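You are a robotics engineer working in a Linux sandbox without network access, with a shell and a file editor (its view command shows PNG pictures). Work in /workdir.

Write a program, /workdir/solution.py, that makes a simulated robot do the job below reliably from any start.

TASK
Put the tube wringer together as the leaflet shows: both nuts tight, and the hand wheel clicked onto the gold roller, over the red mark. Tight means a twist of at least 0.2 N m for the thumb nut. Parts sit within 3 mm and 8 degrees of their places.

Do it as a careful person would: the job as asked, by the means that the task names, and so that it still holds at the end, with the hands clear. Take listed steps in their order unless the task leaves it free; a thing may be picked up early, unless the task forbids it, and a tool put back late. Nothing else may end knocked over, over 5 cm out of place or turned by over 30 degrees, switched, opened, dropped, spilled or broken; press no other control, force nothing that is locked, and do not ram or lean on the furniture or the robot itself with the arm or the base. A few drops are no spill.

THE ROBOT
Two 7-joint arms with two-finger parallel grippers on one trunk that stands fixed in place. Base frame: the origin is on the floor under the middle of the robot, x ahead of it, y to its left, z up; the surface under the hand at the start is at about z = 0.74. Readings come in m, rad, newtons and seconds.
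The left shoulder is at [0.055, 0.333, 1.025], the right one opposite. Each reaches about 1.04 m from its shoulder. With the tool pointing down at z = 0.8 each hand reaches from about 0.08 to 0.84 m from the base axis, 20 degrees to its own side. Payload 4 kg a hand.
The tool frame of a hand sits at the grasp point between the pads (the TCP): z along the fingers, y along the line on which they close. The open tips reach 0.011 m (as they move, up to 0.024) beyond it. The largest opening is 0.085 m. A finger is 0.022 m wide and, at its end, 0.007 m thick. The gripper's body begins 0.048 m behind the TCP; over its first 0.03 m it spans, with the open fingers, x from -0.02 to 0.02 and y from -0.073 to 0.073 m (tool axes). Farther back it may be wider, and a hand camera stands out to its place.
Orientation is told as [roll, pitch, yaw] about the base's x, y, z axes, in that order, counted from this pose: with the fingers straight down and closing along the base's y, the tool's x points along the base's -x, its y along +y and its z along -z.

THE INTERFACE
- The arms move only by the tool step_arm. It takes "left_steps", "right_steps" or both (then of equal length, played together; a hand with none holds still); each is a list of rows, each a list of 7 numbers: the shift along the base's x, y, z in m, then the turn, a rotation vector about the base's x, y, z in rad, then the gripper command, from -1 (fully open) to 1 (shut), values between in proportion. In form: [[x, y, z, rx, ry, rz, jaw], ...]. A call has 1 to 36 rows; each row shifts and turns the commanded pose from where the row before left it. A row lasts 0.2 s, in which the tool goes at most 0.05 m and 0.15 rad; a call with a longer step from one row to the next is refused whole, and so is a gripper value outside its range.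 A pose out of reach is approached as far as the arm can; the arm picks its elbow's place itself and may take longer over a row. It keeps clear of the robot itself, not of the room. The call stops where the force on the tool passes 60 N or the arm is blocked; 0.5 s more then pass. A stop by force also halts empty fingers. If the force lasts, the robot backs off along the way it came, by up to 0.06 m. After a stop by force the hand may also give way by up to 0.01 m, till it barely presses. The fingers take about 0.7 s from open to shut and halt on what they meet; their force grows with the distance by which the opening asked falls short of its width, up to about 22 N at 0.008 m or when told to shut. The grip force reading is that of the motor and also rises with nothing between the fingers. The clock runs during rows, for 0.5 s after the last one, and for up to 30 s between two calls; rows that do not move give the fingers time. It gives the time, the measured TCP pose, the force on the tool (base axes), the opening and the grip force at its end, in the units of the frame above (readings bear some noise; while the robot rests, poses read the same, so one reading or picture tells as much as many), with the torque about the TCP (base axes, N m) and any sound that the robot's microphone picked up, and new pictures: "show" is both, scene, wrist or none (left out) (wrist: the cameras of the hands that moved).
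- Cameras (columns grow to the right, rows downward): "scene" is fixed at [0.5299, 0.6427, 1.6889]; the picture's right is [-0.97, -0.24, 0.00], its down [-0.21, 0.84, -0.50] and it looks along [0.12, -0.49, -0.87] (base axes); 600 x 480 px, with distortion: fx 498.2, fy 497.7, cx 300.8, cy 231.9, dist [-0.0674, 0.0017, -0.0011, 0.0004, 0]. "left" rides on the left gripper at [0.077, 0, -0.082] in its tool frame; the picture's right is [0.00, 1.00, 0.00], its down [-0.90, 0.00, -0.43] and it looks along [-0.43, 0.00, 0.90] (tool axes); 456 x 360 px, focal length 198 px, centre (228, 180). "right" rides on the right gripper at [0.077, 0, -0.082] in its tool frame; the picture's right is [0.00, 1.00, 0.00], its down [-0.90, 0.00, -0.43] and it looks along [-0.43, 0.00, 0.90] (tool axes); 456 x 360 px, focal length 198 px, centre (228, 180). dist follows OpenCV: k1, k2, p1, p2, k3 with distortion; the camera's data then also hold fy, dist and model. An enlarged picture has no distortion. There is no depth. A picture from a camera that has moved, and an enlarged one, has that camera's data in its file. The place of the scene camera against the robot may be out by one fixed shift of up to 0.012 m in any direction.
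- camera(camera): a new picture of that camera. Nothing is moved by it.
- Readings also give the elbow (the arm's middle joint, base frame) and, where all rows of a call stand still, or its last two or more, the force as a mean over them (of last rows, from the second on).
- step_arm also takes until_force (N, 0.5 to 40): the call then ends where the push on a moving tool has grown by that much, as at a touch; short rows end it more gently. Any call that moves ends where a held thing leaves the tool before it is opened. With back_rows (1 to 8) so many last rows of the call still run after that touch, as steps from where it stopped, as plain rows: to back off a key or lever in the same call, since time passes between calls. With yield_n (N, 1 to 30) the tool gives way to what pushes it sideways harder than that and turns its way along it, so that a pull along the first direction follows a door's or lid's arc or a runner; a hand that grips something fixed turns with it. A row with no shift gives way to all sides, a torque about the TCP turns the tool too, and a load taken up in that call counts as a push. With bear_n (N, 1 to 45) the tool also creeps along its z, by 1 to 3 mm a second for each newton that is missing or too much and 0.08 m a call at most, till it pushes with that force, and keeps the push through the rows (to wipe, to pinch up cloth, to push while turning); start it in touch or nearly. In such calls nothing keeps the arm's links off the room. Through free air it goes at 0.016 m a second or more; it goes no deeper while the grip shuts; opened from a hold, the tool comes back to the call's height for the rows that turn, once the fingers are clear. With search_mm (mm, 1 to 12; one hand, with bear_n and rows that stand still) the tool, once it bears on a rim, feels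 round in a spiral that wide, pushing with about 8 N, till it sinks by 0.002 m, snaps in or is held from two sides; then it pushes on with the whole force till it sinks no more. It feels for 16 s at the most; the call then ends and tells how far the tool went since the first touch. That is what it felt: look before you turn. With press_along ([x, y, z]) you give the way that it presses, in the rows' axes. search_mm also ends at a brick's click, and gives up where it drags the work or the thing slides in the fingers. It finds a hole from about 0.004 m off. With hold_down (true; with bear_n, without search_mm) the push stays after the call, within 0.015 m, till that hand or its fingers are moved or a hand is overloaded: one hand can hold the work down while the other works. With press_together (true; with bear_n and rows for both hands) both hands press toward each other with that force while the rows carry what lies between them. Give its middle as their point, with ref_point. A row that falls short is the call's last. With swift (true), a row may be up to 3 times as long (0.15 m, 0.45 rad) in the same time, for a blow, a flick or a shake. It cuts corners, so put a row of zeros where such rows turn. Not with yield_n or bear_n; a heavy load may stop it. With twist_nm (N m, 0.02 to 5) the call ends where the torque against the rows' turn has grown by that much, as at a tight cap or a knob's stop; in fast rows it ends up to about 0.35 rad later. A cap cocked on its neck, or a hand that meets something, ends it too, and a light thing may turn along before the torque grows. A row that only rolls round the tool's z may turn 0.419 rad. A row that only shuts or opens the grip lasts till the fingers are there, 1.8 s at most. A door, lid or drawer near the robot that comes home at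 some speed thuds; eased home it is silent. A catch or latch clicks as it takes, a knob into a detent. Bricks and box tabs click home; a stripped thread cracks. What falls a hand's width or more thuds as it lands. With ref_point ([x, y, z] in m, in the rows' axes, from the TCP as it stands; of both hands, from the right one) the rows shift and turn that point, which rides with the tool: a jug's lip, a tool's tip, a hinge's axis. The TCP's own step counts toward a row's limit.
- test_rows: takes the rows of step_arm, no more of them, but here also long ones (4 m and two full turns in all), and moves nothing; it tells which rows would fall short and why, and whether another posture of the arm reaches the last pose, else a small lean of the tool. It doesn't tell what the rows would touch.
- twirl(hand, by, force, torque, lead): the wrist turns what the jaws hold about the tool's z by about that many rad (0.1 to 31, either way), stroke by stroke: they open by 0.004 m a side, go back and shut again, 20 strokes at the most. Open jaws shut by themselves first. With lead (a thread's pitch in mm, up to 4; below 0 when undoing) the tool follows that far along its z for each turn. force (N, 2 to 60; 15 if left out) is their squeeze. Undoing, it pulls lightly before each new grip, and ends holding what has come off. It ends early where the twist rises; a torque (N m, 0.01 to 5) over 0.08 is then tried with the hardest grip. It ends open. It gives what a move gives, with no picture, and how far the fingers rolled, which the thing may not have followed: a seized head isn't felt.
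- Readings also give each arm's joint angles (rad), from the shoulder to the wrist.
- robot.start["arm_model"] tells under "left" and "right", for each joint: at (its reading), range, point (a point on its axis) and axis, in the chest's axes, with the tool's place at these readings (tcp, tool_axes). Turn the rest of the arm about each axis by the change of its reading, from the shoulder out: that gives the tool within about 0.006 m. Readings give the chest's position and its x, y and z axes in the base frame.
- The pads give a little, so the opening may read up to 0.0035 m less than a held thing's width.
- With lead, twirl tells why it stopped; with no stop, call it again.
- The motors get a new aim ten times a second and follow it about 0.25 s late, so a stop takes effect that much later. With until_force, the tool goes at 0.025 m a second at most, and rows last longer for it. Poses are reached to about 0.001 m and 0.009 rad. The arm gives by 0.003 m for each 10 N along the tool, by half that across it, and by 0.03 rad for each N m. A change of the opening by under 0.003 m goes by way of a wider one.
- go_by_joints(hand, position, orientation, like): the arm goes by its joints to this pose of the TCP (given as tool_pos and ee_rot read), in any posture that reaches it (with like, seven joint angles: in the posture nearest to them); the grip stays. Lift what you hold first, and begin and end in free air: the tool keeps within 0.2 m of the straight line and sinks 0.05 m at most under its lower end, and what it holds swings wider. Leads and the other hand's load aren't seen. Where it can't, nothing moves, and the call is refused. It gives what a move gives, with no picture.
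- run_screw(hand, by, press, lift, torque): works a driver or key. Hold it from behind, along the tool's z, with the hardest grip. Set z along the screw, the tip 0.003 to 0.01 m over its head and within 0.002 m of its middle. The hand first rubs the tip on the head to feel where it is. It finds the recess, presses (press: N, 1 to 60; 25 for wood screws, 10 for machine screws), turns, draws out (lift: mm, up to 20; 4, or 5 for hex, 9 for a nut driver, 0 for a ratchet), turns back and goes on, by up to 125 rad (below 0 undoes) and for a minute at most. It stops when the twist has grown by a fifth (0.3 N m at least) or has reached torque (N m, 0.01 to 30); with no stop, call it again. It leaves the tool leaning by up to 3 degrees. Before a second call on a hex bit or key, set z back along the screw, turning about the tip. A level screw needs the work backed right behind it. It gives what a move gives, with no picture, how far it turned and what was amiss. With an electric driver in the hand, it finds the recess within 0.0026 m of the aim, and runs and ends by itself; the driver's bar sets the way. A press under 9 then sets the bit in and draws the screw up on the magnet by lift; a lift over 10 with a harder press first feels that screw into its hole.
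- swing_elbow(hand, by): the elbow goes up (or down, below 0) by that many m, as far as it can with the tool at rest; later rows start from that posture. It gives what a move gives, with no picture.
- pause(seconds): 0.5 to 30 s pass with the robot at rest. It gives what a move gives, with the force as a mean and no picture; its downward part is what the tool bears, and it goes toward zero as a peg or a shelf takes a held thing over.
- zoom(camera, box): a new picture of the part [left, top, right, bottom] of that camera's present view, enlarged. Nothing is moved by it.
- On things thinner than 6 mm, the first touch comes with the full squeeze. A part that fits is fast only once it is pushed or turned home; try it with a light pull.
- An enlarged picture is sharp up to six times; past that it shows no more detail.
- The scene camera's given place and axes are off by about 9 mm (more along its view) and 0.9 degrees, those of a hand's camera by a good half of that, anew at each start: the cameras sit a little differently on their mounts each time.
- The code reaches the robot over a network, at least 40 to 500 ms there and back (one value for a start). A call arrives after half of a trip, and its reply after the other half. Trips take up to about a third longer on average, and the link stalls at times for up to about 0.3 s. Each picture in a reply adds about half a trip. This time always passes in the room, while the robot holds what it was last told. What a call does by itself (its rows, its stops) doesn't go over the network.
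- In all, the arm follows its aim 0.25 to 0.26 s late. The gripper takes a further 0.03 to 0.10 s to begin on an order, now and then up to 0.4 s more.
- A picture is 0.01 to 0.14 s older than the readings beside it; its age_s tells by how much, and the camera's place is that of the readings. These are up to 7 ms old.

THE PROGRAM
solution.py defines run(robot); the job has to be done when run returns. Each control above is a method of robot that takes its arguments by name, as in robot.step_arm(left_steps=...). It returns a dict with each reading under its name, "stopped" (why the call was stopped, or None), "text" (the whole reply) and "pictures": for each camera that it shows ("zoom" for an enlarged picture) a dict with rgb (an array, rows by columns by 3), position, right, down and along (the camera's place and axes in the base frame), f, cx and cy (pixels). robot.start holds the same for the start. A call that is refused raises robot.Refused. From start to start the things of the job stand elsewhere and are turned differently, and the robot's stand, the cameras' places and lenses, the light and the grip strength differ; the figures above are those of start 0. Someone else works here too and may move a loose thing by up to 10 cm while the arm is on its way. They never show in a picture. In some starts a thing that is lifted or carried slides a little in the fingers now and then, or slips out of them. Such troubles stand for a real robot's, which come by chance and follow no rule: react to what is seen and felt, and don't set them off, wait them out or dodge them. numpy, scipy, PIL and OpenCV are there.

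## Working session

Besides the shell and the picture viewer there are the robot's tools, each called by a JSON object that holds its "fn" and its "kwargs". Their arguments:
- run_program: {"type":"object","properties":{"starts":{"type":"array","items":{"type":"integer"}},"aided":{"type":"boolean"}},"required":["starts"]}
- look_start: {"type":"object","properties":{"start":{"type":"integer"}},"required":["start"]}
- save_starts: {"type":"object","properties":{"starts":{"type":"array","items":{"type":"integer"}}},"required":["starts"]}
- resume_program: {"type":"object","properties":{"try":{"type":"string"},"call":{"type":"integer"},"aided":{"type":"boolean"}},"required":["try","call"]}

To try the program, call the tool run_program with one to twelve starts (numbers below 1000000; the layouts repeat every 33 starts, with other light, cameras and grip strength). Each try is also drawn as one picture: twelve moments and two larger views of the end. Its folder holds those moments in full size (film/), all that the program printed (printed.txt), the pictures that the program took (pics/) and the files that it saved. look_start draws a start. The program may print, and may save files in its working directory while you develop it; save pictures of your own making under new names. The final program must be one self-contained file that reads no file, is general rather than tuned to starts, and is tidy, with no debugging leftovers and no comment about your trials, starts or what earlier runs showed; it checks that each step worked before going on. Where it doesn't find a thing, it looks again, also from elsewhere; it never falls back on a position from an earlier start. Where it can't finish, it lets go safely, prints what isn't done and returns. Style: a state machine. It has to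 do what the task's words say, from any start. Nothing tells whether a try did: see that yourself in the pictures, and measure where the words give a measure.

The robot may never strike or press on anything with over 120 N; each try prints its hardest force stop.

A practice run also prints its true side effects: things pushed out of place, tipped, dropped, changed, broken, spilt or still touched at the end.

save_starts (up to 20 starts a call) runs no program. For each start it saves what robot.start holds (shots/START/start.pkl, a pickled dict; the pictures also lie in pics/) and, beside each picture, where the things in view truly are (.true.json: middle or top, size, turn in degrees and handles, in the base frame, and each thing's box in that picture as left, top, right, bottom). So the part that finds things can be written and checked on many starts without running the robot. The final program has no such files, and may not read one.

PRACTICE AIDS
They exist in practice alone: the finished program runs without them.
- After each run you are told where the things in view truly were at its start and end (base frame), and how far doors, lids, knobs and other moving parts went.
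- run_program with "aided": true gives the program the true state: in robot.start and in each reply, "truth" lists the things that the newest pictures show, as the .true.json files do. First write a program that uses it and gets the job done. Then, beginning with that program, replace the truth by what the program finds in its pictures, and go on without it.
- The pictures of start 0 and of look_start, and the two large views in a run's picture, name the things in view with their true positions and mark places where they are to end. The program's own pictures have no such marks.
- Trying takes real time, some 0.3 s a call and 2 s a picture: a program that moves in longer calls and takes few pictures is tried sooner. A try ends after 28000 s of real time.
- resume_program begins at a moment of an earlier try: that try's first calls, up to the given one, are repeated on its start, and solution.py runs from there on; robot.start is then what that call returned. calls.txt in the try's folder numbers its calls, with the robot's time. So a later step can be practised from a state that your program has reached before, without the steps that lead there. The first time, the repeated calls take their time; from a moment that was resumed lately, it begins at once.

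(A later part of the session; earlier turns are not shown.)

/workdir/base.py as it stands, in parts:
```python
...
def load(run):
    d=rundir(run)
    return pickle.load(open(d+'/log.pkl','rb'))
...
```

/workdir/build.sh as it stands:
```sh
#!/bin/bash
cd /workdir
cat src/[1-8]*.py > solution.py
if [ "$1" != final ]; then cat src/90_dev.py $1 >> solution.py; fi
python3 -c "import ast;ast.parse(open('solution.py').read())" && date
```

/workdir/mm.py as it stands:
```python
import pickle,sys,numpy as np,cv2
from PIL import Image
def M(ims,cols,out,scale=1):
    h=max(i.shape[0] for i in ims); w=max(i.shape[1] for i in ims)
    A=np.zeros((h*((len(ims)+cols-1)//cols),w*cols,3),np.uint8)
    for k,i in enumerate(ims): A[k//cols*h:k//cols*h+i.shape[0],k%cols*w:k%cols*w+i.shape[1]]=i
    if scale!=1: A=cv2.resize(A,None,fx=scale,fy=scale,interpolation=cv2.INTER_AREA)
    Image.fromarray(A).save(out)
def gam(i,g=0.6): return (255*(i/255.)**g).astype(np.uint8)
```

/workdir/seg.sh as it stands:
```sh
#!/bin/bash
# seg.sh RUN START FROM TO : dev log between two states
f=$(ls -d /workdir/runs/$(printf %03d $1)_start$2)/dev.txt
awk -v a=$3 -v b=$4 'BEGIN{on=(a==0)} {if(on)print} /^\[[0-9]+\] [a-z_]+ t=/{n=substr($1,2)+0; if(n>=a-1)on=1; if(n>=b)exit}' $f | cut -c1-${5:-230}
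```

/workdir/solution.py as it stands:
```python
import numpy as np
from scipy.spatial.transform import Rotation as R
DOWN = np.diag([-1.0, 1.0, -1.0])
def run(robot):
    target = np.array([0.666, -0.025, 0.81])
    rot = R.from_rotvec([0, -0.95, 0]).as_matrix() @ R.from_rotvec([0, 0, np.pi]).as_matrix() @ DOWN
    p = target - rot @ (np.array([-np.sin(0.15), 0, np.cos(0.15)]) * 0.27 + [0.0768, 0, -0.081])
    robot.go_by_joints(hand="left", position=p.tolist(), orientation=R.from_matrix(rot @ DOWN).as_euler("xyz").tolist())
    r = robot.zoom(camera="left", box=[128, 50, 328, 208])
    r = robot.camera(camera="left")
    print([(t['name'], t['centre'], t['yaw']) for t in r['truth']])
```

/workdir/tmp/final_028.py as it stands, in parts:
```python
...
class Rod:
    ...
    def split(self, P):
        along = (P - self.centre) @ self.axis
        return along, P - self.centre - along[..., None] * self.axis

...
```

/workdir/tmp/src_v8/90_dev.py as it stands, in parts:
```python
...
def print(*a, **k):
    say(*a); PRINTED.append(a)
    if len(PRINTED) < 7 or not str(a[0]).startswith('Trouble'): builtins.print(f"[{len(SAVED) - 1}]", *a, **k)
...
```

{"fn": "resume_program", "kwargs": {"try": "028_start28", "call": 279, "aided": true}}

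```text
start 28: the program ran to its end; ended at 907 s after 3 calls; force stops 0; side effects: none; picture: runs/029_start28/film.png
truly, at the start (base frame, m): gold roller middle [0.582, -0.215, 0.761], turned 11.0 degrees; silver roller middle [0.645, -0.234, 0.761], turned -19.0 degrees; pressure block middle [0.56, -0.09, 0.755], turned -18.0 degrees; pressure block middle [0.844, 0.248, 0.755], turned -44.0 degrees; wringer bridge middle [0.628, 0.218, 0.752], turned 127.0 degrees; hand wheel middle [0.71, -0.267, 0.769], turned 153.0 degrees; thumb nut middle [0.752, -0.063, 0.747], turned 49.0 degrees; thumb nut middle [0.763, 0.185, 0.747], turned -171.0 degrees; roller rest middle [0.649, -0.236, 0.746], turned -117.0 degrees
truly, at the end (base frame, m): gold roller middle [0.667, -0.035, 0.775], turned 2.0 degrees; silver roller middle [0.667, -0.024, 0.801], turned 2.0 degrees; pressure block middle [0.666, 0.026, 0.821], turned -90.0 degrees; wringer bridge middle [0.666, -0.025, 0.849], turned 90.0 degrees; hand wheel middle [0.667, -0.103, 0.775], turned 180.0 degrees; thumb nut middle [0.685, -0.076, 0.853], turned -159.0 degrees; thumb nut middle [0.647, 0.026, 0.853], turned -115.0 degrees; roller rest middle [0.65, -0.237, 0.746], turned -116.0 degrees; blue painting middle [0.576, -0.6, 0.748], turned -86.0 degrees
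[('gold roller', [0.667, -0.035, 0.775], 2.0), ('silver roller', [0.667, -0.024, 0.801], 2.0), ('pressure block', [0.666, 0.026, 0.821], -90.0), ('pressure block', [0.666, -0.076, 0.821], 0.0), ('wringer bridge', [0.666, -0.025, 0.849], 90.0), ('hand wheel', [0.667, -0.103, 0.775], 180.0), ('thumb nut', [0.685, -0.076, 0.853], -159.0), ('thumb nut', [0.647, 0.026, 0.853], -115.0), ('roller rest', [0.65, -0.237, 0.746], -116.0), ('blue painting', [0.576, -0.6, 0.748], -86.0)]
```

```bash
cd /workdir; cp tmp/final_028.py solution.py; ls runs/028_start23/film runs/028_start23/pics/*.png | paste -sd' ' | sed 's#runs/028_start23/pics/##g'; python3 - <<'E'
import glob,cv2,numpy as np
fs=sorted(glob.glob(f'runs/028_start23/pics/*_zoom.png'))[-19:-9]
print([f.split('/')[-1] for f in fs])
im=[cv2.resize(cv2.imread(f),(304,240)) for f in fs]
im=[(255*(i/255.)**0.6).astype(np.uint8) for i in im]
fl=sorted(glob.glob('runs/028_start23/film/*.png'))[5:10]
im2=[cv2.resize(cv2.imread(f)[180:340,200:400],(304,240),interpolation=cv2.INTER_CUBIC) for f in fl]
print(fl)
cv2.imwrite('tmp/chk.png',np.vstack([np.hstack(im[:5]),np.hstack(im[5:]),np.hstack(im2)]))
E
```

```text
000_left.png 000_right.png 000_scene.png 005_scene.png 008_zoom.png 010_zoom.png 013_zoom.png 015_zoom.png 018_zoom.png 021_zoom.png 024_zoom.png 027_zoom.png 030_zoom.png 033_zoom.png 036_zoom.png 039_zoom.png 041_zoom.png 052_zoom.png 065_zoom.png 067_zoom.png 077_zoom.png 091_zoom.png 093_zoom.png 103_zoom.png 111_zoom.png 132_zoom.png 134_zoom.png 137_zoom.png 139_zoom.png 141_zoom.png 143_zoom.png 153_zoom.png 170_zoom.png 172_zoom.png 183_zoom.png 199_zoom.png 201_zoom.png 211_zoom.png 241_zoom.png 243_zoom.png 253_zoom.png 281_zoom.png 283_zoom.png 293_zoom.png  runs/028_start23/film: 00_0s.png 01_21s.png 02_65s.png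 03_109s.png 04_147s.png 05_186s.png 06_248s.png 07_309s.png 08_385s.png 09_557s.png 10_761s.png 11_912s.png
['132_zoom.png', '134_zoom.png', '137_zoom.png', '139_zoom.png', '141_zoom.png', '143_zoom.png', '153_zoom.png', '170_zoom.png', '172_zoom.png', '183_zoom.png']
['runs/028_start23/film/05_186s.png', 'runs/028_start23/film/06_248s.png', 'runs/028_start23/film/07_309s.png', 'runs/028_start23/film/08_385s.png', 'runs/028_start23/film/09_557s.png']
```

View /workdir/tmp/chk.png

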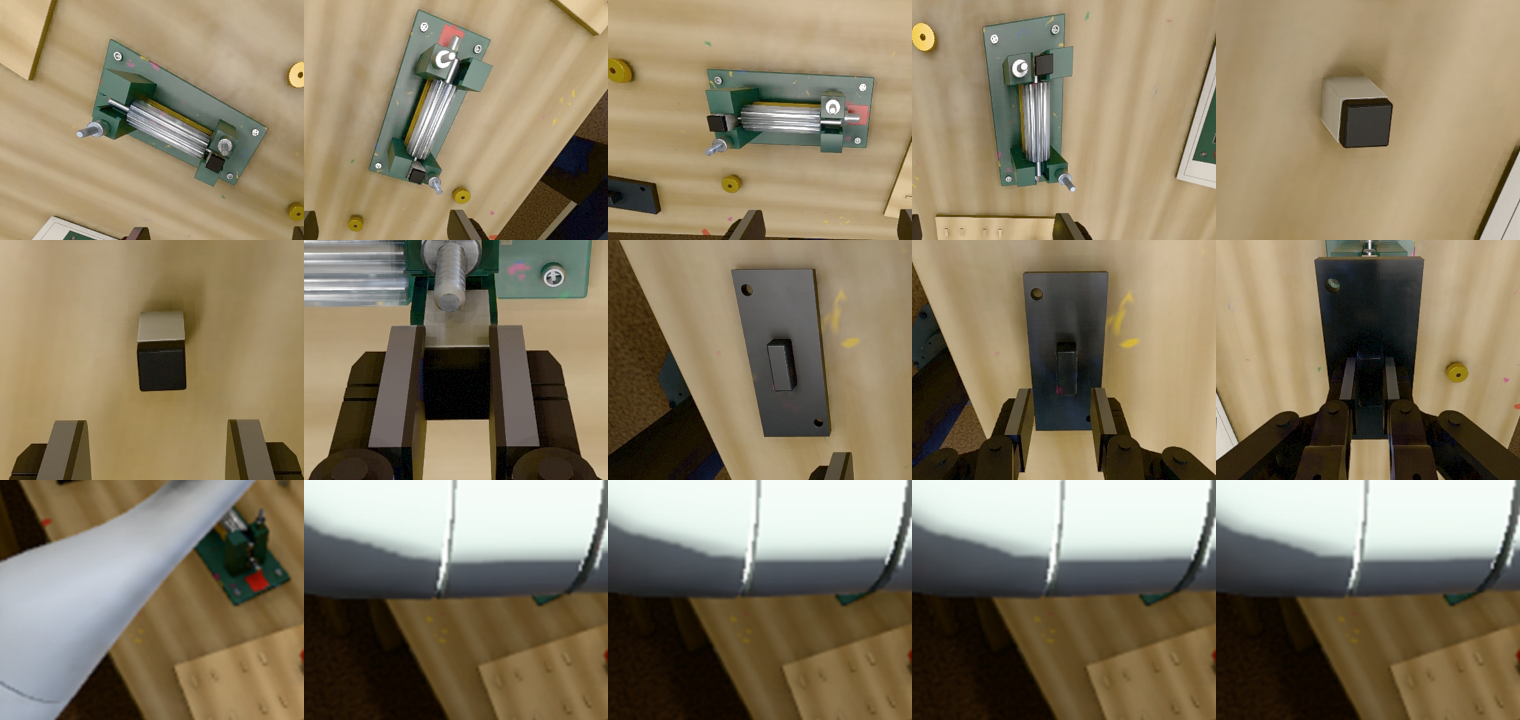

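```bash
cd /workdir; ./build.sh
```

```text
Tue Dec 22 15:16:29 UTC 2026
```

{"fn": "run_program", "kwargs": {"starts": [27,53,55,57,58,59,60,61,62,87,89,93], "aided": true}}

```text
start 27: the program ran to its end; ended at 1099 s after 334 calls; force stops 0; side effects: none; picture: runs/030_start27/film.png
truly, at the start (base frame, m): gold roller middle [0.533, -0.252, 0.761], turned 47.0 degrees; silver roller middle [0.596, -0.231, 0.761], turned 17.0 degrees; pressure block middle [0.478, -0.101, 0.755], turned 146.0 degrees; pressure block middle [0.586, 0.313, 0.755], turned -175.0 degrees; wringer bridge middle [0.535, 0.024, 0.752], turned -11.0 degrees; hand wheel middle [0.668, -0.219, 0.769], turned -171.0 degrees; thumb nut middle [0.805, -0.114, 0.747], turned 179.0 degrees; thumb nut middle [0.824, 0.139, 0.747], turned 24.0 degrees; roller rest middle [0.601, -0.23, 0.746], turned -81.0 degrees
truly, at the end (base frame, m): gold roller middle [0.666, 0.015, 0.775], turned 0.0 degrees; silver roller middle [0.667, 0.025, 0.801], turned 0.0 degrees; pressure block middle [0.666, 0.076, 0.821], turned 90.0 degrees; pressure block middle [0.666, -0.026, 0.821], turned -90.0 degrees; wringer bridge middle [0.667, 0.026, 0.849], turned -90.0 degrees; hand wheel middle [0.666, -0.053, 0.775], turned 180.0 degrees; thumb nut middle [0.647, 0.076, 0.853], turned -59.0 degrees; thumb nut middle [0.685, -0.026, 0.853], turned 162.0 degrees; blue painting middle [0.576, -0.55, 0.748], turned -86.0 degrees
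[24] Trouble: the part left the fingers
[53] A thumb nut is tight to 0.28 N m.
[64] A thumb nut is tight to 0.28 N m.
[73] The tube wringer is assembled.

start 53: the program ran to its end; ended at 919 s after 276 calls; force stops 0; side effects: none; picture: runs/030_start53/film.png
truly, at the start (base frame, m): gold roller middle [0.642, -0.178, 0.761], turned 8.0 degrees; silver roller middle [0.703, -0.2, 0.761], turned -22.0 degrees; pressure block middle [0.708, 0.266, 0.755], turned -157.0 degrees; pressure block middle [0.739, 0.016, 0.755], turned -129.0 degrees; wringer bridge middle [0.544, 0.287, 0.752], turned 145.0 degrees; hand wheel middle [0.767, -0.236, 0.769], turned 150.0 degrees; thumb nut middle [0.588, 0.12, 0.747], turned -142.0 degrees; thumb nut middle [0.565, -0.055, 0.747], turned -102.0 degrees; roller rest middle [0.708, -0.203, 0.746], turned -120.0 degrees
truly, at the end (base frame, m): gold roller middle [0.666, 0.015, 0.775], turned 176.0 degrees; silver roller middle [0.667, 0.026, 0.801], turned 176.0 degrees; pressure block middle [0.666, 0.076, 0.821], turned -180.0 degrees; wringer bridge middle [0.666, 0.025, 0.849], turned 90.0 degrees; hand wheel middle [0.666, -0.053, 0.775], turned 180.0 degrees; thumb nut middle [0.685, -0.026, 0.853], turned -89.0 degrees; thumb nut middle [0.647, 0.076, 0.853], turned -102.0 degrees; blue painting middle [0.576, -0.55, 0.748], turned -86.0 degrees
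[38] A thumb nut is tight to 0.28 N m.
[45] A thumb nut is tight to 0.28 N m.
[54] The tube wringer is assembled.

start 55: the program ran to its end; ended at 1019 s after 273 calls; force stops 0; side effects: none; picture: runs/030_start55/film.png
truly, at the start (base frame, m): gold roller middle [0.618, -0.259, 0.761], turned 34.0 degrees; silver roller middle [0.684, -0.251, 0.761], turned 5.0 degrees; pressure block middle [0.734, 0.156, 0.755], turned -142.0 degrees; pressure block middle [0.56, -0.13, 0.755], turned 139.0 degrees; wringer bridge middle [0.618, 0.148, 0.752], turned -102.0 degrees; hand wheel middle [0.756, -0.255, 0.769], turned 177.0 degrees; thumb nut middle [0.729, 0.064, 0.747], turned 168.0 degrees; thumb nut middle [0.803, 0.007, 0.747], turned 13.0 degrees; roller rest middle [0.689, -0.252, 0.746], turned -93.0 degrees
truly, at the end (base frame, m): gold roller middle [0.716, -0.085, 0.775], turned 180.0 degrees; silver roller middle [0.716, -0.075, 0.801], turned 180.0 degrees; pressure block middle [0.716, -0.126, 0.821], turned 180.0 degrees; pressure block middle [0.716, -0.024, 0.821], turned -180.0 degrees; wringer bridge middle [0.716, -0.075, 0.849], turned -90.0 degrees; hand wheel middle [0.717, -0.153, 0.775], turned -180.0 degrees; thumb nut middle [0.697, -0.024, 0.853], turned -36.0 degrees; thumb nut middle [0.735, -0.126, 0.853], turned -104.0 degrees
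[42] A thumb nut is tight to 0.28 N m.
[53] A thumb nut is tight to 0.28 N m.
[62] The tube wringer is assembled.

start 57: the program ran to its end; ended at 948 s after 275 calls; force stops 0; side effects: none; picture: runs/030_start57/film.png
truly, at the start (base frame, m): gold roller middle [0.418, -0.101, 0.761], turned 18.0 degrees; silver roller middle [0.483, -0.112, 0.761], turned -12.0 degrees; pressure block middle [0.379, 0.303, 0.755], turned 106.0 degrees; pressure block middle [0.739, 0.111, 0.755], turned 31.0 degrees; wringer bridge middle [0.657, 0.411, 0.752], turned -145.0 degrees; hand wheel middle [0.552, -0.137, 0.769], turned 160.0 degrees; thumb nut middle [0.674, 0.26, 0.747], turned 104.0 degrees; thumb nut middle [0.479, 0.029, 0.747], turned 77.0 degrees; roller rest middle [0.488, -0.114, 0.746], turned -110.0 degrees
truly, at the end (base frame, m): gold roller middle [0.566, 0.115, 0.775], turned 6.0 degrees; silver roller middle [0.566, 0.126, 0.801], turned 3.0 degrees; pressure block middle [0.566, 0.176, 0.821], turned 90.0 degrees; pressure block middle [0.566, 0.074, 0.821], turned 90.0 degrees; wringer bridge middle [0.566, 0.124, 0.849], turned 90.0 degrees; hand wheel middle [0.566, 0.047, 0.775], turned 180.0 degrees; thumb nut middle [0.585, 0.074, 0.853], turned 127.0 degrees; thumb nut middle [0.547, 0.176, 0.853], turned 127.0 degrees; blue painting middle [0.476, -0.45, 0.748], turned -86.0 degrees; green painting middle [0.606, -0.45, 0.748], turned -93.0 degrees
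[38] A thumb nut is tight to 0.28 N m.
[42] Trouble: the fingers missed the thumb nut
[51] A thumb nut is tight to 0.28 N m.
[60] The tube wringer is assembled.

start 58: the program ran to its end; ended at 875 s after 243 calls; force stops 0; side effects: none; picture: runs/030_start58/film.png
truly, at the start (base frame, m): gold roller middle [0.455, -0.136, 0.761], turned 48.0 degrees; silver roller middle [0.517, -0.113, 0.761], turned 19.0 degrees; pressure block middle [0.375, 0.006, 0.755], turned 48.0 degrees; pressure block middle [0.629, 0.22, 0.755], turned 104.0 degrees; wringer bridge middle [0.579, 0.308, 0.752], turned 87.0 degrees; hand wheel middle [0.589, -0.099, 0.769], turned -169.0 degrees; thumb nut middle [0.587, 0.031, 0.747], turned -13.0 degrees; thumb nut middle [0.377, 0.234, 0.747], turned -141.0 degrees; roller rest middle [0.522, -0.112, 0.746], turned -79.0 degrees
truly, at the end (base frame, m): gold roller middle [0.516, 0.065, 0.775], turned 8.0 degrees; silver roller middle [0.516, 0.075, 0.801], turned 11.0 degrees; pressure block middle [0.516, 0.126, 0.821], turned 0.0 degrees; pressure block middle [0.516, 0.024, 0.821], turned 90.0 degrees; wringer bridge middle [0.516, 0.074, 0.849], turned -90.0 degrees; hand wheel middle [0.516, -0.003, 0.775], turned 180.0 degrees; thumb nut middle [0.535, 0.024, 0.853], turned 71.0 degrees; thumb nut middle [0.497, 0.126, 0.853], turned -91.0 degrees; blue painting middle [0.426, -0.5, 0.748], turned -86.0 degrees; green painting middle [0.556, -0.5, 0.748], turned -93.0 degrees; crimson swatch middle [0.504, 0.728, 0.75], turned -96.0 degrees
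[42] A thumb nut is tight to 0.28 N m.
[49] A thumb nut is tight to 0.28 N m.
[58] The tube wringer is assembled.

start 59: the program ran to its end; ended at 901 s after 234 calls; force stops 0; side effects: none; picture: runs/030_start59/film.png
truly, at the start (base frame, m): gold roller middle [0.462, -0.182, 0.761], turned 19.0 degrees; silver roller middle [0.527, -0.191, 0.761], turned -10.0 degrees; pressure block middle [0.741, 0.099, 0.755], turned -154.0 degrees; pressure block middle [0.528, 0.368, 0.755], turned -105.0 degrees; wringer bridge middle [0.481, 0.027, 0.752], turned 46.0 degrees; hand wheel middle [0.596, -0.214, 0.769], turned 162.0 degrees; thumb nut middle [0.695, -0.138, 0.747], turned 169.0 degrees; thumb nut middle [0.541, 0.253, 0.747], turned 111.0 degrees; roller rest middle [0.532, -0.193, 0.746], turned -108.0 degrees; blue painting middle [0.526, -0.5, 0.748], turned -86.0 degrees; green painting middle [0.656, -0.5, 0.748], turned -93.0 degrees
truly, at the end (base frame, m): gold roller middle [0.616, 0.065, 0.775], turned 180.0 degrees; silver roller middle [0.615, 0.076, 0.801], turned 180.0 degrees; pressure block middle [0.616, 0.024, 0.821], turned -90.0 degrees; pressure block middle [0.616, 0.126, 0.821], turned 180.0 degrees; wringer bridge middle [0.617, 0.074, 0.849], turned -90.0 degrees; hand wheel middle [0.616, -0.003, 0.775], turned -180.0 degrees; thumb nut middle [0.635, 0.024, 0.853], turned 63.0 degrees; thumb nut middle [0.597, 0.126, 0.853], turned -6.0 degrees; blue painting middle [0.526, -0.5, 0.748], turned -86.0 degrees
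[38] A thumb nut is tight to 0.28 N m.
[45] A thumb nut is tight to 0.28 N m.
[54] The tube wringer is assembled.

start 60: the program ran to its end; ended at 1021 s after 288 calls; force stops 0; side effects: none; picture: runs/030_start60/film.png
truly, at the start (base frame, m): gold roller middle [0.533, -0.252, 0.761], turned 47.0 degrees; silver roller middle [0.596, -0.231, 0.761], turned 17.0 degrees; pressure block middle [0.478, -0.101, 0.755], turned 146.0 degrees; pressure block middle [0.586, 0.313, 0.755], turned -175.0 degrees; wringer bridge middle [0.535, 0.024, 0.752], turned -11.0 degrees; hand wheel middle [0.668, -0.219, 0.769], turned -171.0 degrees; thumb nut middle [0.805, -0.114, 0.747], turned 179.0 degrees; thumb nut middle [0.824, 0.139, 0.747], turned 24.0 degrees; roller rest middle [0.601, -0.23, 0.746], turned -81.0 degrees
truly, at the end (base frame, m): gold roller middle [0.666, 0.015, 0.775], turned 1.0 degrees; silver roller middle [0.667, 0.026, 0.801], turned 1.0 degrees; pressure block middle [0.666, 0.076, 0.821], turned 90.0 degrees; pressure block middle [0.666, -0.026, 0.821], turned 180.0 degrees; wringer bridge middle [0.665, 0.024, 0.849], turned -90.0 degrees; hand wheel middle [0.666, -0.053, 0.775], turned -180.0 degrees; thumb nut middle [0.647, 0.076, 0.853], turned 137.0 degrees; thumb nut middle [0.685, -0.026, 0.853], turned 170.0 degrees; blue painting middle [0.576, -0.55, 0.748], turned -86.0 degrees
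[42] A thumb nut is tight to 0.28 N m.
[53] A thumb nut is tight to 0.28 N m.
[62] The tube wringer is assembled.

start 61: the program ran to its end; ended at 1313 s after 347 calls; force stops 0; side effects: none; picture: runs/030_start61/film.png
truly, at the start (base frame, m): gold roller middle [0.582, -0.215, 0.761], turned 11.0 degrees; silver roller middle [0.645, -0.234, 0.761], turned -19.0 degrees; pressure block middle [0.56, -0.09, 0.755], turned -18.0 degrees; pressure block middle [0.844, 0.249, 0.755], turned -44.0 degrees; wringer bridge middle [0.628, 0.218, 0.752], turned 127.0 degrees; hand wheel middle [0.71, -0.267, 0.769], turned 153.0 degrees; thumb nut middle [0.752, -0.063, 0.747], turned 49.0 degrees; thumb nut middle [0.763, 0.185, 0.747], turned -171.0 degrees; roller rest middle [0.649, -0.236, 0.746], turned -117.0 degrees
truly, at the end (base frame, m): gold roller middle [0.666, -0.035, 0.775], turned 178.0 degrees; silver roller middle [0.666, -0.024, 0.801], turned 178.0 degrees; pressure block middle [0.666, 0.026, 0.821], turned -90.0 degrees; pressure block middle [0.666, -0.076, 0.821], turned 0.0 degrees; wringer bridge middle [0.666, -0.025, 0.849], turned -90.0 degrees; hand wheel middle [0.666, -0.103, 0.775], turned -180.0 degrees; thumb nut middle [0.685, -0.076, 0.853], turned 58.0 degrees; thumb nut middle [0.647, 0.026, 0.853], turned -125.0 degrees; blue painting middle [0.576, -0.6, 0.748], turned -86.0 degrees
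[30] Trouble: the part left the fingers
[41] Trouble: the thumb nut is not where it was seen
[50] A thumb nut is tight to 0.28 N m.
[61] A thumb nut is tight to 0.28 N m.
[70] The tube wringer is assembled.

start 62: the program ran to its end; ended at 904 s after 238 calls; force stops 0; side effects: none; picture: runs/030_start62/film.png
truly, at the start (base frame, m): gold roller middle [0.392, -0.301, 0.761], turned 61.0 degrees; silver roller middle [0.447, -0.265, 0.761], turned 32.0 degrees; pressure block middle [0.592, -0.081, 0.755], turned 66.0 degrees; pressure block middle [0.397, 0.202, 0.755], turned -166.0 degrees; wringer bridge middle [0.489, 0.178, 0.752], turned 85.0 degrees; hand wheel middle [0.513, -0.235, 0.769], turned -156.0 degrees; thumb nut middle [0.4, 0.001, 0.747], turned -160.0 degrees; thumb nut middle [0.596, 0.131, 0.747], turned -165.0 degrees; roller rest middle [0.451, -0.263, 0.746], turned -66.0 degrees
truly, at the end (base frame, m): gold roller middle [0.516, -0.035, 0.775], turned 178.0 degrees; silver roller middle [0.516, -0.025, 0.801], turned 179.0 degrees; pressure block middle [0.516, -0.076, 0.821], turned 90.0 degrees; pressure block middle [0.516, 0.026, 0.821], turned 180.0 degrees; wringer bridge middle [0.516, -0.025, 0.849], turned -90.0 degrees; hand wheel middle [0.516, -0.103, 0.775], turned 180.0 degrees; thumb nut middle [0.497, 0.026, 0.853], turned 51.0 degrees; thumb nut middle [0.535, -0.076, 0.853], turned 72.0 degrees; blue painting middle [0.426, -0.6, 0.748], turned -86.0 degrees; crimson swatch middle [0.504, 0.627, 0.75], turned -96.0 degrees; green painting middle [0.556, -0.6, 0.748], turned -93.0 degrees; roller rest middle [0.452, -0.262, 0.746], turned -66.0 degrees; navy swatch middle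 [0.573, 0.628, 0.75], turned -96.0 degrees; orange swatch middle [0.635, 0.626, 0.75], turned -94.0 degrees
[38] A thumb nut is tight to 0.28 N m.
[45] A thumb nut is tight to 0.28 N m.
[54] The tube wringer is assembled.

start 87: the program ran to its end; ended at 903 s after 268 calls; force stops 0; side effects: none; picture: runs/030_start87/film.png
truly, at the start (base frame, m): gold roller middle [0.64, -0.273, 0.761], turned 47.0 degrees; silver roller middle [0.702, -0.251, 0.761], turned 18.0 degrees; pressure block middle [0.737, 0.214, 0.755], turned 116.0 degrees; pressure block middle [0.583, 0.017, 0.755], turned -5.0 degrees; wringer bridge middle [0.548, 0.113, 0.752], turned -112.0 degrees; hand wheel middle [0.774, -0.238, 0.769], turned -170.0 degrees; thumb nut middle [0.657, 0.234, 0.747], turned -56.0 degrees; thumb nut middle [0.811, 0.344, 0.747], turned 143.0 degrees
truly, at the end (base frame, m): gold roller middle [0.667, 0.015, 0.775], turned 0.0 degrees; silver roller middle [0.667, 0.026, 0.801], turned 0.0 degrees; pressure block middle [0.666, -0.026, 0.821], turned 90.0 degrees; pressure block middle [0.666, 0.076, 0.821], turned 0.0 degrees; wringer bridge middle [0.666, 0.024, 0.849], turned 90.0 degrees; hand wheel middle [0.667, -0.053, 0.775], turned -180.0 degrees; thumb nut middle [0.647, 0.076, 0.853], turned 0.0 degrees; thumb nut middle [0.685, -0.026, 0.853], turned 67.0 degrees; blue painting middle [0.576, -0.55, 0.748], turned -86.0 degrees
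[38] A thumb nut is tight to 0.28 N m.
[45] A thumb nut is tight to 0.28 N m.
[54] The tube wringer is assembled.

start 89: the program ran to its end; ended at 887 s after 259 calls; force stops 0; side effects: none; picture: runs/030_start89/film.png
truly, at the start (base frame, m): gold roller middle [0.425, -0.241, 0.761], turned 28.0 degrees; silver roller middle [0.491, -0.24, 0.761], turned -1.0 degrees; pressure block middle [0.714, 0.276, 0.755], turned 105.0 degrees; pressure block middle [0.706, 0.033, 0.755], turned -153.0 degrees; wringer bridge middle [0.433, 0.26, 0.752], turned -100.0 degrees; hand wheel middle [0.563, -0.251, 0.769], turned 171.0 degrees; thumb nut middle [0.604, 0.178, 0.747], turned -92.0 degrees; thumb nut middle [0.457, 0.072, 0.747], turned -95.0 degrees; roller rest middle [0.496, -0.241, 0.746], turned -99.0 degrees
truly, at the end (base frame, m): gold roller middle [0.565, -0.035, 0.775], turned 178.0 degrees; silver roller middle [0.566, -0.026, 0.801], turned 179.0 degrees; pressure block middle [0.566, -0.076, 0.821], turned 0.0 degrees; wringer bridge middle [0.566, -0.025, 0.849], turned 90.0 degrees; hand wheel middle [0.565, -0.103, 0.775], turned 180.0 degrees; thumb nut middle [0.547, 0.026, 0.853], turned 146.0 degrees; thumb nut middle [0.585, -0.076, 0.853], turned 144.0 degrees; blue painting middle [0.476, -0.6, 0.748], turned -86.0 degrees; crimson swatch middle [0.554, 0.627, 0.75], turned -96.0 degrees; green painting middle [0.606, -0.6, 0.748], turned -93.0 degrees; roller rest middle [0.497, -0.241, 0.746], turned -99.0 degrees; navy swatch middle [0.623, 0.628, 0.75], turned -96.0 degrees; mint swatch middle [0.554, 0.712, 0.75], turned -90.0 degrees
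[38] A thumb nut is tight to 0.28 N m.
[45] A thumb nut is tight to 0.28 N m.
[54] The tube wringer is assembled.

start 93: the program ran to its end; ended at 947 s after 304 calls; force stops 0; side effects: none; picture: runs/030_start93/film.png
truly, at the start (base frame, m): gold roller middle [0.533, -0.252, 0.761], turned 47.0 degrees; silver roller middle [0.596, -0.231, 0.761], turned 17.0 degrees; pressure block middle [0.478, -0.101, 0.755], turned 146.0 degrees; pressure block middle [0.586, 0.313, 0.755], turned -175.0 degrees; wringer bridge middle [0.535, 0.024, 0.752], turned -11.0 degrees; hand wheel middle [0.668, -0.219, 0.769], turned -171.0 degrees; thumb nut middle [0.805, -0.114, 0.747], turned 179.0 degrees; thumb nut middle [0.824, 0.139, 0.747], turned 24.0 degrees; roller rest middle [0.601, -0.23, 0.746], turned -81.0 degrees; blue painting middle [0.576, -0.55, 0.748], turned -86.0 degrees
truly, at the end (base frame, m): gold roller middle [0.666, 0.015, 0.775], turned 1.0 degrees; silver roller middle [0.666, 0.026, 0.801], turned 1.0 degrees; pressure block middle [0.666, 0.076, 0.821], turned 90.0 degrees; pressure block middle [0.666, -0.026, 0.821], turned 180.0 degrees; wringer bridge middle [0.665, 0.025, 0.849], turned -90.0 degrees; hand wheel middle [0.666, -0.053, 0.775], turned 180.0 degrees; thumb nut middle [0.647, 0.076, 0.853], turned -57.0 degrees; thumb nut middle [0.685, -0.026, 0.853], turned -21.0 degrees; blue painting middle [0.576, -0.55, 0.748], turned -86.0 degrees
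[42] A thumb nut is tight to 0.28 N m.
[53] A thumb nut is tight to 0.28 N m.
[62] The tube wringer is assembled.
```

```bash
cd /workdir; ./seg.sh 30 57 40 45 260; echo; ./seg.sh 30 61 28 46 260 | grep -v "fit#\|feel" ; grep -c "MOVE FAILED" runs/030_*/dev.txt runs/027_*/dev.txt | paste -sd' '
```

```text
[40] choose t=540 cpu=0.3 thumb nut/0 1.05 (0.6737,0.2601,0.7470,-0.0) left cost 0.17 lean 0/0 spot None
    view#29 true [([0.674, 0.26, 0.747], 104.0), ([0.547, 0.176, 0.853], 127.0)]
    spot#30 0 0.84 (0.6736,0.2603,0.7470,0.0); 0 0.69 (0.6783,0.2602,0.7550,0.0)
[41] approach t=546 cpu=0.1 
    feel [-0.13 -1.33 28.57] -> [ 0.77 -0.23  0.27] F [ 1.3 -0.8 -0.1]
[42] pick t=550 cpu=0.0 w 0.0 q [ 0.12  1.01  0.01  1.15 -0.    0.99 -0.12]
Trouble: the fingers missed the thumb nut
[43] recover t=558 cpu=0.0 
    view#31 true [([0.697, 0.35, 0.747], 105.0), ([0.547, 0.176, 0.853], 127.0)]
[44] survey t=592 cpu=21.6 thumb nut/0 1.07 (0.6965,0.3494,0.7470,-0.0); hand wheel/0 0.84 (0.5511,-0.1369,0.7688,-109.1)
    spot#37 1 0.65 (0.5431,0.1781,0.8546,-31.9); 1 0.60 (0.5443,0.1752,0.8604,3.9); 1 0.60 (0.5500,0.1752,0.8567,168.5); 1 0.51 (0.5728,0.2182,0.7598,-90.1)
    spot#39 1 0.70 (0.5496,0.1727,0.8604,138.4); 1 0.67 (0.5505,0.1738,0.8674,-54.3); 1 0.55 (0.6042,0.0434,0.7685,2.2); 1 0.53 (0.6093,0.1107,0.7811,-178.5)
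    spot#41 1 0.49 (0.5906,0.0720,0.8382,-32.0); 1 0.49 (0.5960,0.0760,0.8353,-9.5); 1 0.47 (0.5979,0.0679,0.8509,8.6); 1 0.47 (0.6064,0.0714,0.8649,179.9)
[45] search_frame t=645 cpu=67.8 thumb nut/0 1.07 (0.6965,0.3494,0.7470,-0.0); hand wheel/0 0.84 (0.5511,-0.1369,0.7688,-109.1)

    view#29 true [([0.628, 0.218, 0.752], 127.0)]
    spot#30 0 0.81 (0.6280,0.2192,0.7400,127.0); 0 0.67 (0.6267,0.2180,0.7480,127.3)
[28] approach t=339 cpu=0.4 
[29] pick t=346 cpu=0.0 w 0.0138 q [-0.17  0.94 -0.61  1.41  0.55  0.89  0.37]
     > 351s F [-0.3 -1.6 -0.2] T [0.2, -0.11, -0.01] w 0.0 (0.5650,0.0378,0.8319,-90.1) stopped in row 20 (left hand): the held thing left the tool; the commanded pose is now the measured one
[30] carry_over t=351 cpu=0.4 w 0.0 q [ 0.09  0.96 -0.78  1.33  0.62  1.04  0.66]
Trouble: the part left the fingers
[31] recover t=358 cpu=0.0 
    view#31 true [([0.565, 0.121, 0.752], 90.0)]
[32] survey t=400 cpu=28.2 thumb nut/0 1.05 (0.7630,0.1851,0.7470,0.0); bridge/0 1.02 (0.5655,0.1216,0.7400,89.9); thumb nut/0 1.01 (0.7517,-0.0628,0.7470,-0.0); hand wheel/0 0.78 (0.7095,-0.2656,0.7688,-117.4)
    spot#37 0 0.55 (0.6448,-0.0333,0.8410,93.7); 0 0.55 (0.6399,-0.0311,0.8480,90.0); 0 0.55 (0.6408,-0.0318,0.8550,90.2); 0 0.51 (0.6433,-0.0214,0.8210,90.8)
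    spot#39 0 0.79 (0.5650,0.1213,0.7417,89.8); 0 0.79 (0.5650,0.1214,0.7417,89.8); 0 0.79 (0.5650,0.1213,0.7418,89.8); 0 0.69 (0.5650,0.1213,0.7418,89.8)
    spot#41 0 0.50 (0.6727,-0.0178,0.8295,88.8); 0 0.49 (0.6744,-0.0156,0.8365,90.4); 0 0.48 (0.6754,-0.0172,0.8435,89.3); 1 0.43 (0.6584,-0.0181,0.8565,-85.4)
[33] search_frame t=452 cpu=20.9 thumb nut/0 1.05 (0.7630,0.1851,0.7470,0.0); bridge/0 1.02 (0.5655,0.1216,0.7400,89.9); thumb nut/0 1.01 (0.7517,-0.0628,0.7470,-0.0); hand wheel/0 0.78 (0.7095,-0.2656,0.7688,-117.4)
[34] choose t=452 cpu=0.2 bridge/0 1.02 (0.5655,0.1216,0.7400,89.9) right cost 0.11 lean 0/0 spot None
    spot#43 0 0.86 (0.5656,0.1213,0.7400,90.1); 0 0.86 (0.5653,0.1216,0.7411,90.0); 1 0.35 (0.5427,0.1236,0.7750,-89.5); 1 0.34 (0.5430,0.1233,0.7655,-89.3)
[35] approach t=462 cpu=1.5 
[36] pick t=472 cpu=0.0 w 0.0139 q [ 0.53  1.22 -0.7   0.75  0.68  1.33  0.56]
[37] carry_over t=482 cpu=0.4 w 0.0139 q [ 0.44  1.05 -0.09  0.6   0.07  1.49 -2.06]
    view#44 true [([0.665, -0.024, 0.876], -90.0)]
     > 489s F [-0.4  1.2 -0.6] T [-0.07, -0.03, 0.02] w 0.0139 (0.6660,-0.0249,0.8727,-90.3) stopped in row 16 (right hand): TOUCH
[38] insert t=489 cpu=0.1 
     > 497s F [-0.6 -0.1  1.1] T [-0.03, -0.02, -0.02] w 0.0 (0.6662,-0.0253,0.8853,-90.2) stopped in row 12 (right hand): TOUCH
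[39] press_home t=499 cpu=0.0 
[40] choose t=510 cpu=1.6 thumb nut/0 1.05 (0.7630,0.1851,0.7470,0.0) left cost 0.55 lean 0/0 spot None
    view#45 true [([0.752, -0.063, 0.747], 49.0), ([0.763, 0.185, 0.747], -171.0)]
    view#46 true [([0.752, -0.063, 0.747], 49.0), ([0.692, 0.181, 0.747], -178.0)]
    spot#46 
[41] approach t=516 cpu=0.0 
Trouble: the thumb nut is not where it was seen
[42] recover t=525 cpu=0.0 
    view#47 true [([0.752, -0.063, 0.747], 49.0), ([0.663, 0.179, 0.747], 179.0)]
[43] survey t=562 cpu=23.2 thumb nut/0 1.10 (0.7519,-0.0626,0.7470,-0.0); thumb nut/0 0.96 (0.6631,0.1792,0.7470,0.0); hand wheel/0 0.79 (0.7096,-0.2659,0.7688,-116.3)
    spot#54 0 1.00 (0.7519,-0.0621,0.7480,-0.0); 0 0.98 (0.7521,-0.0629,0.7471,-0.0); 0 0.97 (0.7521,-0.0630,0.7472,0.0); 0 0.94 (0.7519,-0.0628,0.7474,-0.1)
    spot#56 0 0.94 (0.7519,-0.0621,0.7480,0.0); 0 0.93 (0.7519,-0.0628,0.7473,-0.1); 0 0.92 (0.7521,-0.0629,0.7471,-0.0); 0 0.89 (0.7519,-0.0627,0.7474,-0.0)
    spot#57 1 0.34 (0.6402,0.0271,0.8552,179.3); 1 0.34 (0.6387,0.0468,0.8486,175.1); 1 0.34 (0.6336,0.0086,0.8534,-0.2); 1 0.34 (0.6335,0.0085,0.8531,-0.2)
[44] search_frame t=620 cpu=32.8 thumb nut/0 1.10 (0.7519,-0.0626,0.7470,-0.0); thumb nut/0 0.96 (0.6631,0.1792,0.7470,0.0); hand wheel/0 0.79 (0.7096,-0.2659,0.7688,-116.3)
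[45] choose t=633 cpu=1.3 thumb nut/0 0.96 (0.6631,0.1792,0.7470,0.0) left cost 0.37 lean 0/0 spot None
    spot#59 0 0.78 (0.6639,0.1795,0.7487,0.0); 0 0.78 (0.6639,0.1795,0.7487,0.0); 2 0.59 (0.6638,0.1795,0.7537,-180.0); 2 0.57 (0.6636,0.1796,0.7533,-179.9)
[46] approach t=639 cpu=2.2 
runs/030_start27/dev.txt:0 runs/030_start53/dev.txt:0 runs/030_start55/dev.txt:0 runs/030_start57/dev.txt:0 runs/030_start58/dev.txt:0 runs/030_start59/dev.txt:0 runs/030_start60/dev.txt:0 runs/030_start61/dev.txt:0 runs/030_start62/dev.txt:0 runs/030_start87/dev.txt:0 runs/030_start89/dev.txt:0 runs/030_start93/dev.txt:0 runs/027_start111/dev.txt:0 runs/027_start172/dev.txt:0 runs/027_start176/dev.txt:0 runs/027_start198/dev.txt:0 runs/027_start200/dev.txt:0 runs/027_start203/dev.txt:0 runs/027_start207/dev.txt:0 runs/027_start212/dev.txt:0 runs/027_start40/dev.txt:0 runs/027_start84/dev.txt:0
```

```bash
cd /workdir; cat base.py; python3 - <<'E'
import json,glob
for f in sorted(glob.glob('runs/028_start27/pics/*.json'))[-34:]:
    j=json.load(open(f)); print(f.split('/')[-1], [round(x,3) for x in j['position']], [round(x,2) for x in j['along']], [round(x,2) for x in j['right']], j.get('camera'), j.get('time'))
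E
```

```text
import glob,pickle,time,json,sys
for f in sorted(glob.glob('/workdir/src/[1-8]*.py')): exec(compile(open(f).read(),f,'exec'))
from mm import *
np.set_printoptions(precision=4,suppress=True,linewidth=200)
def draw(v,items,scale=1,g=0.6):
    im=cv2.resize(gam(v.rgb,g),None,fx=scale,fy=scale,interpolation=cv2.INTER_CUBIC)
    for sh,T,*c in items:
        P,_=sh.outline(carry(inverse(T),v.eye)); P=carry(T,P); P=P[v.shows(P)]
        for p in v.project(P): cv2.circle(im,(int((p[0]+.5)*scale),int((p[1]+.5)*scale)),int(scale>=2),c[0] if c else (255,0,255),-1)
    return im
def truth(s):
    T={}
    for c in ('scene','left','right'):
        for t in json.load(open(f'/workdir/shots/{s}/pics/000_{c}.true.json'))['things']: T[(t['name'],tuple(t['centre']))]=t
    return list(T.values())
SHAPES = dict(FRAME=FRAME, GOLD=GOLD, SILVER=SILVER, BLOCK=BLOCK, BRIDGE=BRIDGE, NUT=NUT, WHEEL=WHEEL)
def rundir(run):
    r,_,s=str(run).partition(':')
    return glob.glob(f'/workdir/runs/{int(r):03d}_start'+(s or '*'))[0]
def load(run):
    d=rundir(run)
    return pickle.load(open(d+'/log.pkl','rb'))
def mkview(l,assembly=True):
    R=l['given'][:3,:3]; cam=Camera(); cam.mount=l['mount'].copy(); cam.shift=l['shift'].copy()
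    v=View(dict(rgb=cv2.imdecode(l['rgb'],1),f=l['f'],cx=l['centre'][0]+.5,cy=l['centre'][1]+.5,right=R[:,0],down=R[:,1],along=R[:,2],position=l['given'][:3,3]),cam)
    v.tool=l['tool']; v.screens=[(gripper_shape(l['width']),l['tool'])]
    if assembly and l['frame'] is not None and l['state'] not in('calibrate','find_frame'): v.screens+=[(FRAME,l['frame'])]+[(STEPS[k].kind.shape,l['frame']@STEPS[k].seat) for k in l['done']]
    return v

def true_parts(s):
    T=truth(s); out=[]
    yaw = np.radians(next(t['yaw'] for t in T if t['name'] == 'silver roller') - 97.6)
    for t in T:
        k = next((k for k in KINDS if k.name in t['name']), None)
        if k is None: continue
        P = flat_pose(*t['centre'], yaw if k.on_stand else np.radians(t['yaw']))
        if k is GOLD_ROLLER: P = P @ pose((-0.011, 0, 0))
        if k is WRINGER_BRIDGE: P[2, 3] = TABLE
        out.append(Part(k,k.rests[0],P,1))
    return out

class _R:
    pass
def state(run,index):
    """Decoded Job of a saved state."""
    S=pickle.load(open(rundir(run)+'/states.pkl','rb'))
    n,name,o=S[index]
    objs=[*KINDS,*STEPS,*SHAPES.values(),*(r for k in KINDS for r in k.rests)]; CL=dict(Job=Job,Arm=Arm,Camera=Camera,Part=Part,Move=Move); memo={}
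    def dec(o):
        if isinstance(o,list): return [dec(x) for x in o]
        if not isinstance(o,tuple): return o
        if o[0]=='@obj': return objs[o[1]]
        if o[0]=='@robot': return None
        if o[0]=='@ref': return memo[o[1]]
        if o[0]=='@arr': return np.array(o[1])
        if o[0]=='@tuple': return tuple(dec(x) for x in o[1])
        x=memo[o[1]]=object.__new__(CL[o[2]])
        for k,v in o[3].items(): setattr(x,k,dec(v))
        return x
    j=dec(o); j._n,j._name=n,name
    return j
341_zoom.json [0.617, 0.063, 1.046] [0.0, -0.43, -0.9] [1.0, 0.01, -0.0] None None
343_zoom.json [0.71, -0.015, 1.047] [-0.4, -0.09, -0.91] [0.2, -0.98, 0.01] None None
345_zoom.json [0.724, 0.015, 1.048] [-0.17, 0.38, -0.91] [-0.9, -0.44, -0.01] None None
347_zoom.json [0.605, 0.041, 1.047] [0.35, 0.26, -0.9] [-0.59, 0.81, -0.0] None None
350_zoom.json [0.68, 0.076, 1.07] [-0.43, -0.0, -0.9] [0.0, -1.0, 0.0] None None
352_zoom.json [0.547, 0.101, 1.008] [0.41, -0.0, -0.91] [-0.0, -1.0, 0.0] None None
354_zoom.json [0.544, 0.181, 0.905] [0.42, 0.0, -0.91] [-0.0, -1.0, -0.01] None None
362_zoom.json [0.556, 0.045, 0.793] [0.0, 0.91, -0.42] [-1.0, 0.0, -0.0] None None
369_zoom.json [0.879, 0.209, 1.003] [-0.2, 0.04, -0.98] [-0.18, -0.98, -0.0] None None
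371_zoom.json [0.861, 0.131, 0.91] [-0.2, 0.04, -0.98] [-0.18, -0.98, -0.0] None None
380_zoom.json [0.66, 0.172, 0.882] [0.03, 0.2, -0.98] [-0.98, 0.17, 0.0] None None
386_zoom.json [0.574, 0.164, 0.987] [0.08, 0.42, -0.9] [-0.98, 0.18, -0.0] None None
388_zoom.json [0.654, 0.151, 0.892] [0.07, 0.42, -0.9] [-0.98, 0.18, 0.0] None None
396_zoom.json [0.674, 0.004, 0.972] [-0.15, 0.41, -0.9] [-0.94, -0.34, -0.0] None None
429_zoom.json [0.798, 0.329, 1.119] [-0.28, -0.21, -0.93] [0.48, -0.88, 0.06] None None
431_zoom.json [0.606, 0.328, 1.118] [-0.38, -0.2, -0.9] [0.48, -0.88, -0.0] None None
433_zoom.json [0.598, 0.054, 1.115] [-0.38, -0.2, -0.9] [0.48, -0.88, -0.0] None None
435_zoom.json [0.761, 0.083, 1.113] [-0.19, -0.29, -0.94] [0.46, -0.87, 0.17] None None
437_zoom.json [0.696, -0.126, 1.093] [-0.08, -0.45, -0.89] [0.42, -0.82, 0.38] None None
439_zoom.json [0.577, -0.165, 1.11] [-0.25, -0.34, -0.9] [0.47, -0.86, 0.2] None None
441_zoom.json [0.615, 0.065, 1.047] [0.01, -0.43, -0.9] [1.0, 0.02, 0.0] None None
444_zoom.json [0.71, -0.016, 1.049] [-0.41, -0.09, -0.91] [0.19, -0.98, 0.01] None None
446_zoom.json [0.723, 0.016, 1.048] [-0.18, 0.37, -0.91] [-0.89, -0.45, -0.01] None None
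448_zoom.json [0.605, 0.04, 1.047] [0.35, 0.25, -0.9] [-0.59, 0.81, -0.0] None None
450_zoom.json [0.713, -0.022, 1.071] [-0.4, -0.02, -0.92] [0.0, -1.0, 0.02] None None
453_zoom.json [0.633, 0.215, 1.01] [0.0, -0.25, -0.97] [-1.0, 0.0, -0.0] None None
455_zoom.json [0.557, 0.215, 0.914] [-0.01, -0.25, -0.97] [-1.0, 0.0, 0.01] None None
464_zoom.json [0.62, 0.284, 0.772] [-0.48, -0.84, -0.25] [0.87, -0.5, 0.0] None None
472_zoom.json [0.663, 0.16, 0.99] [-0.3, -0.25, -0.92] [0.64, -0.77, 0.0] None None
474_zoom.json [0.612, 0.226, 0.894] [-0.33, -0.28, -0.9] [0.64, -0.77, 0.0] None None
484_zoom.json [0.711, -0.099, 0.973] [-0.15, 0.4, -0.9] [-0.94, -0.34, 0.0] None None
511_zoom.json [0.609, -0.341, 0.961] [-0.11, 0.66, -0.75] [-0.99, -0.17, -0.0] None None
513_zoom.json [0.683, -0.329, 0.883] [-0.11, 0.66, -0.75] [-0.99, -0.17, 0.0] None None
520_zoom.json [0.665, -0.177, 0.846] [0.0, 0.67, -0.74] [-1.0, 0.01, 0.0] None None
```

```bash
cd /workdir; ./build.sh final; cmp solution.py tmp/final_028.py && echo same
```

```text
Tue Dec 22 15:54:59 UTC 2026
same
```

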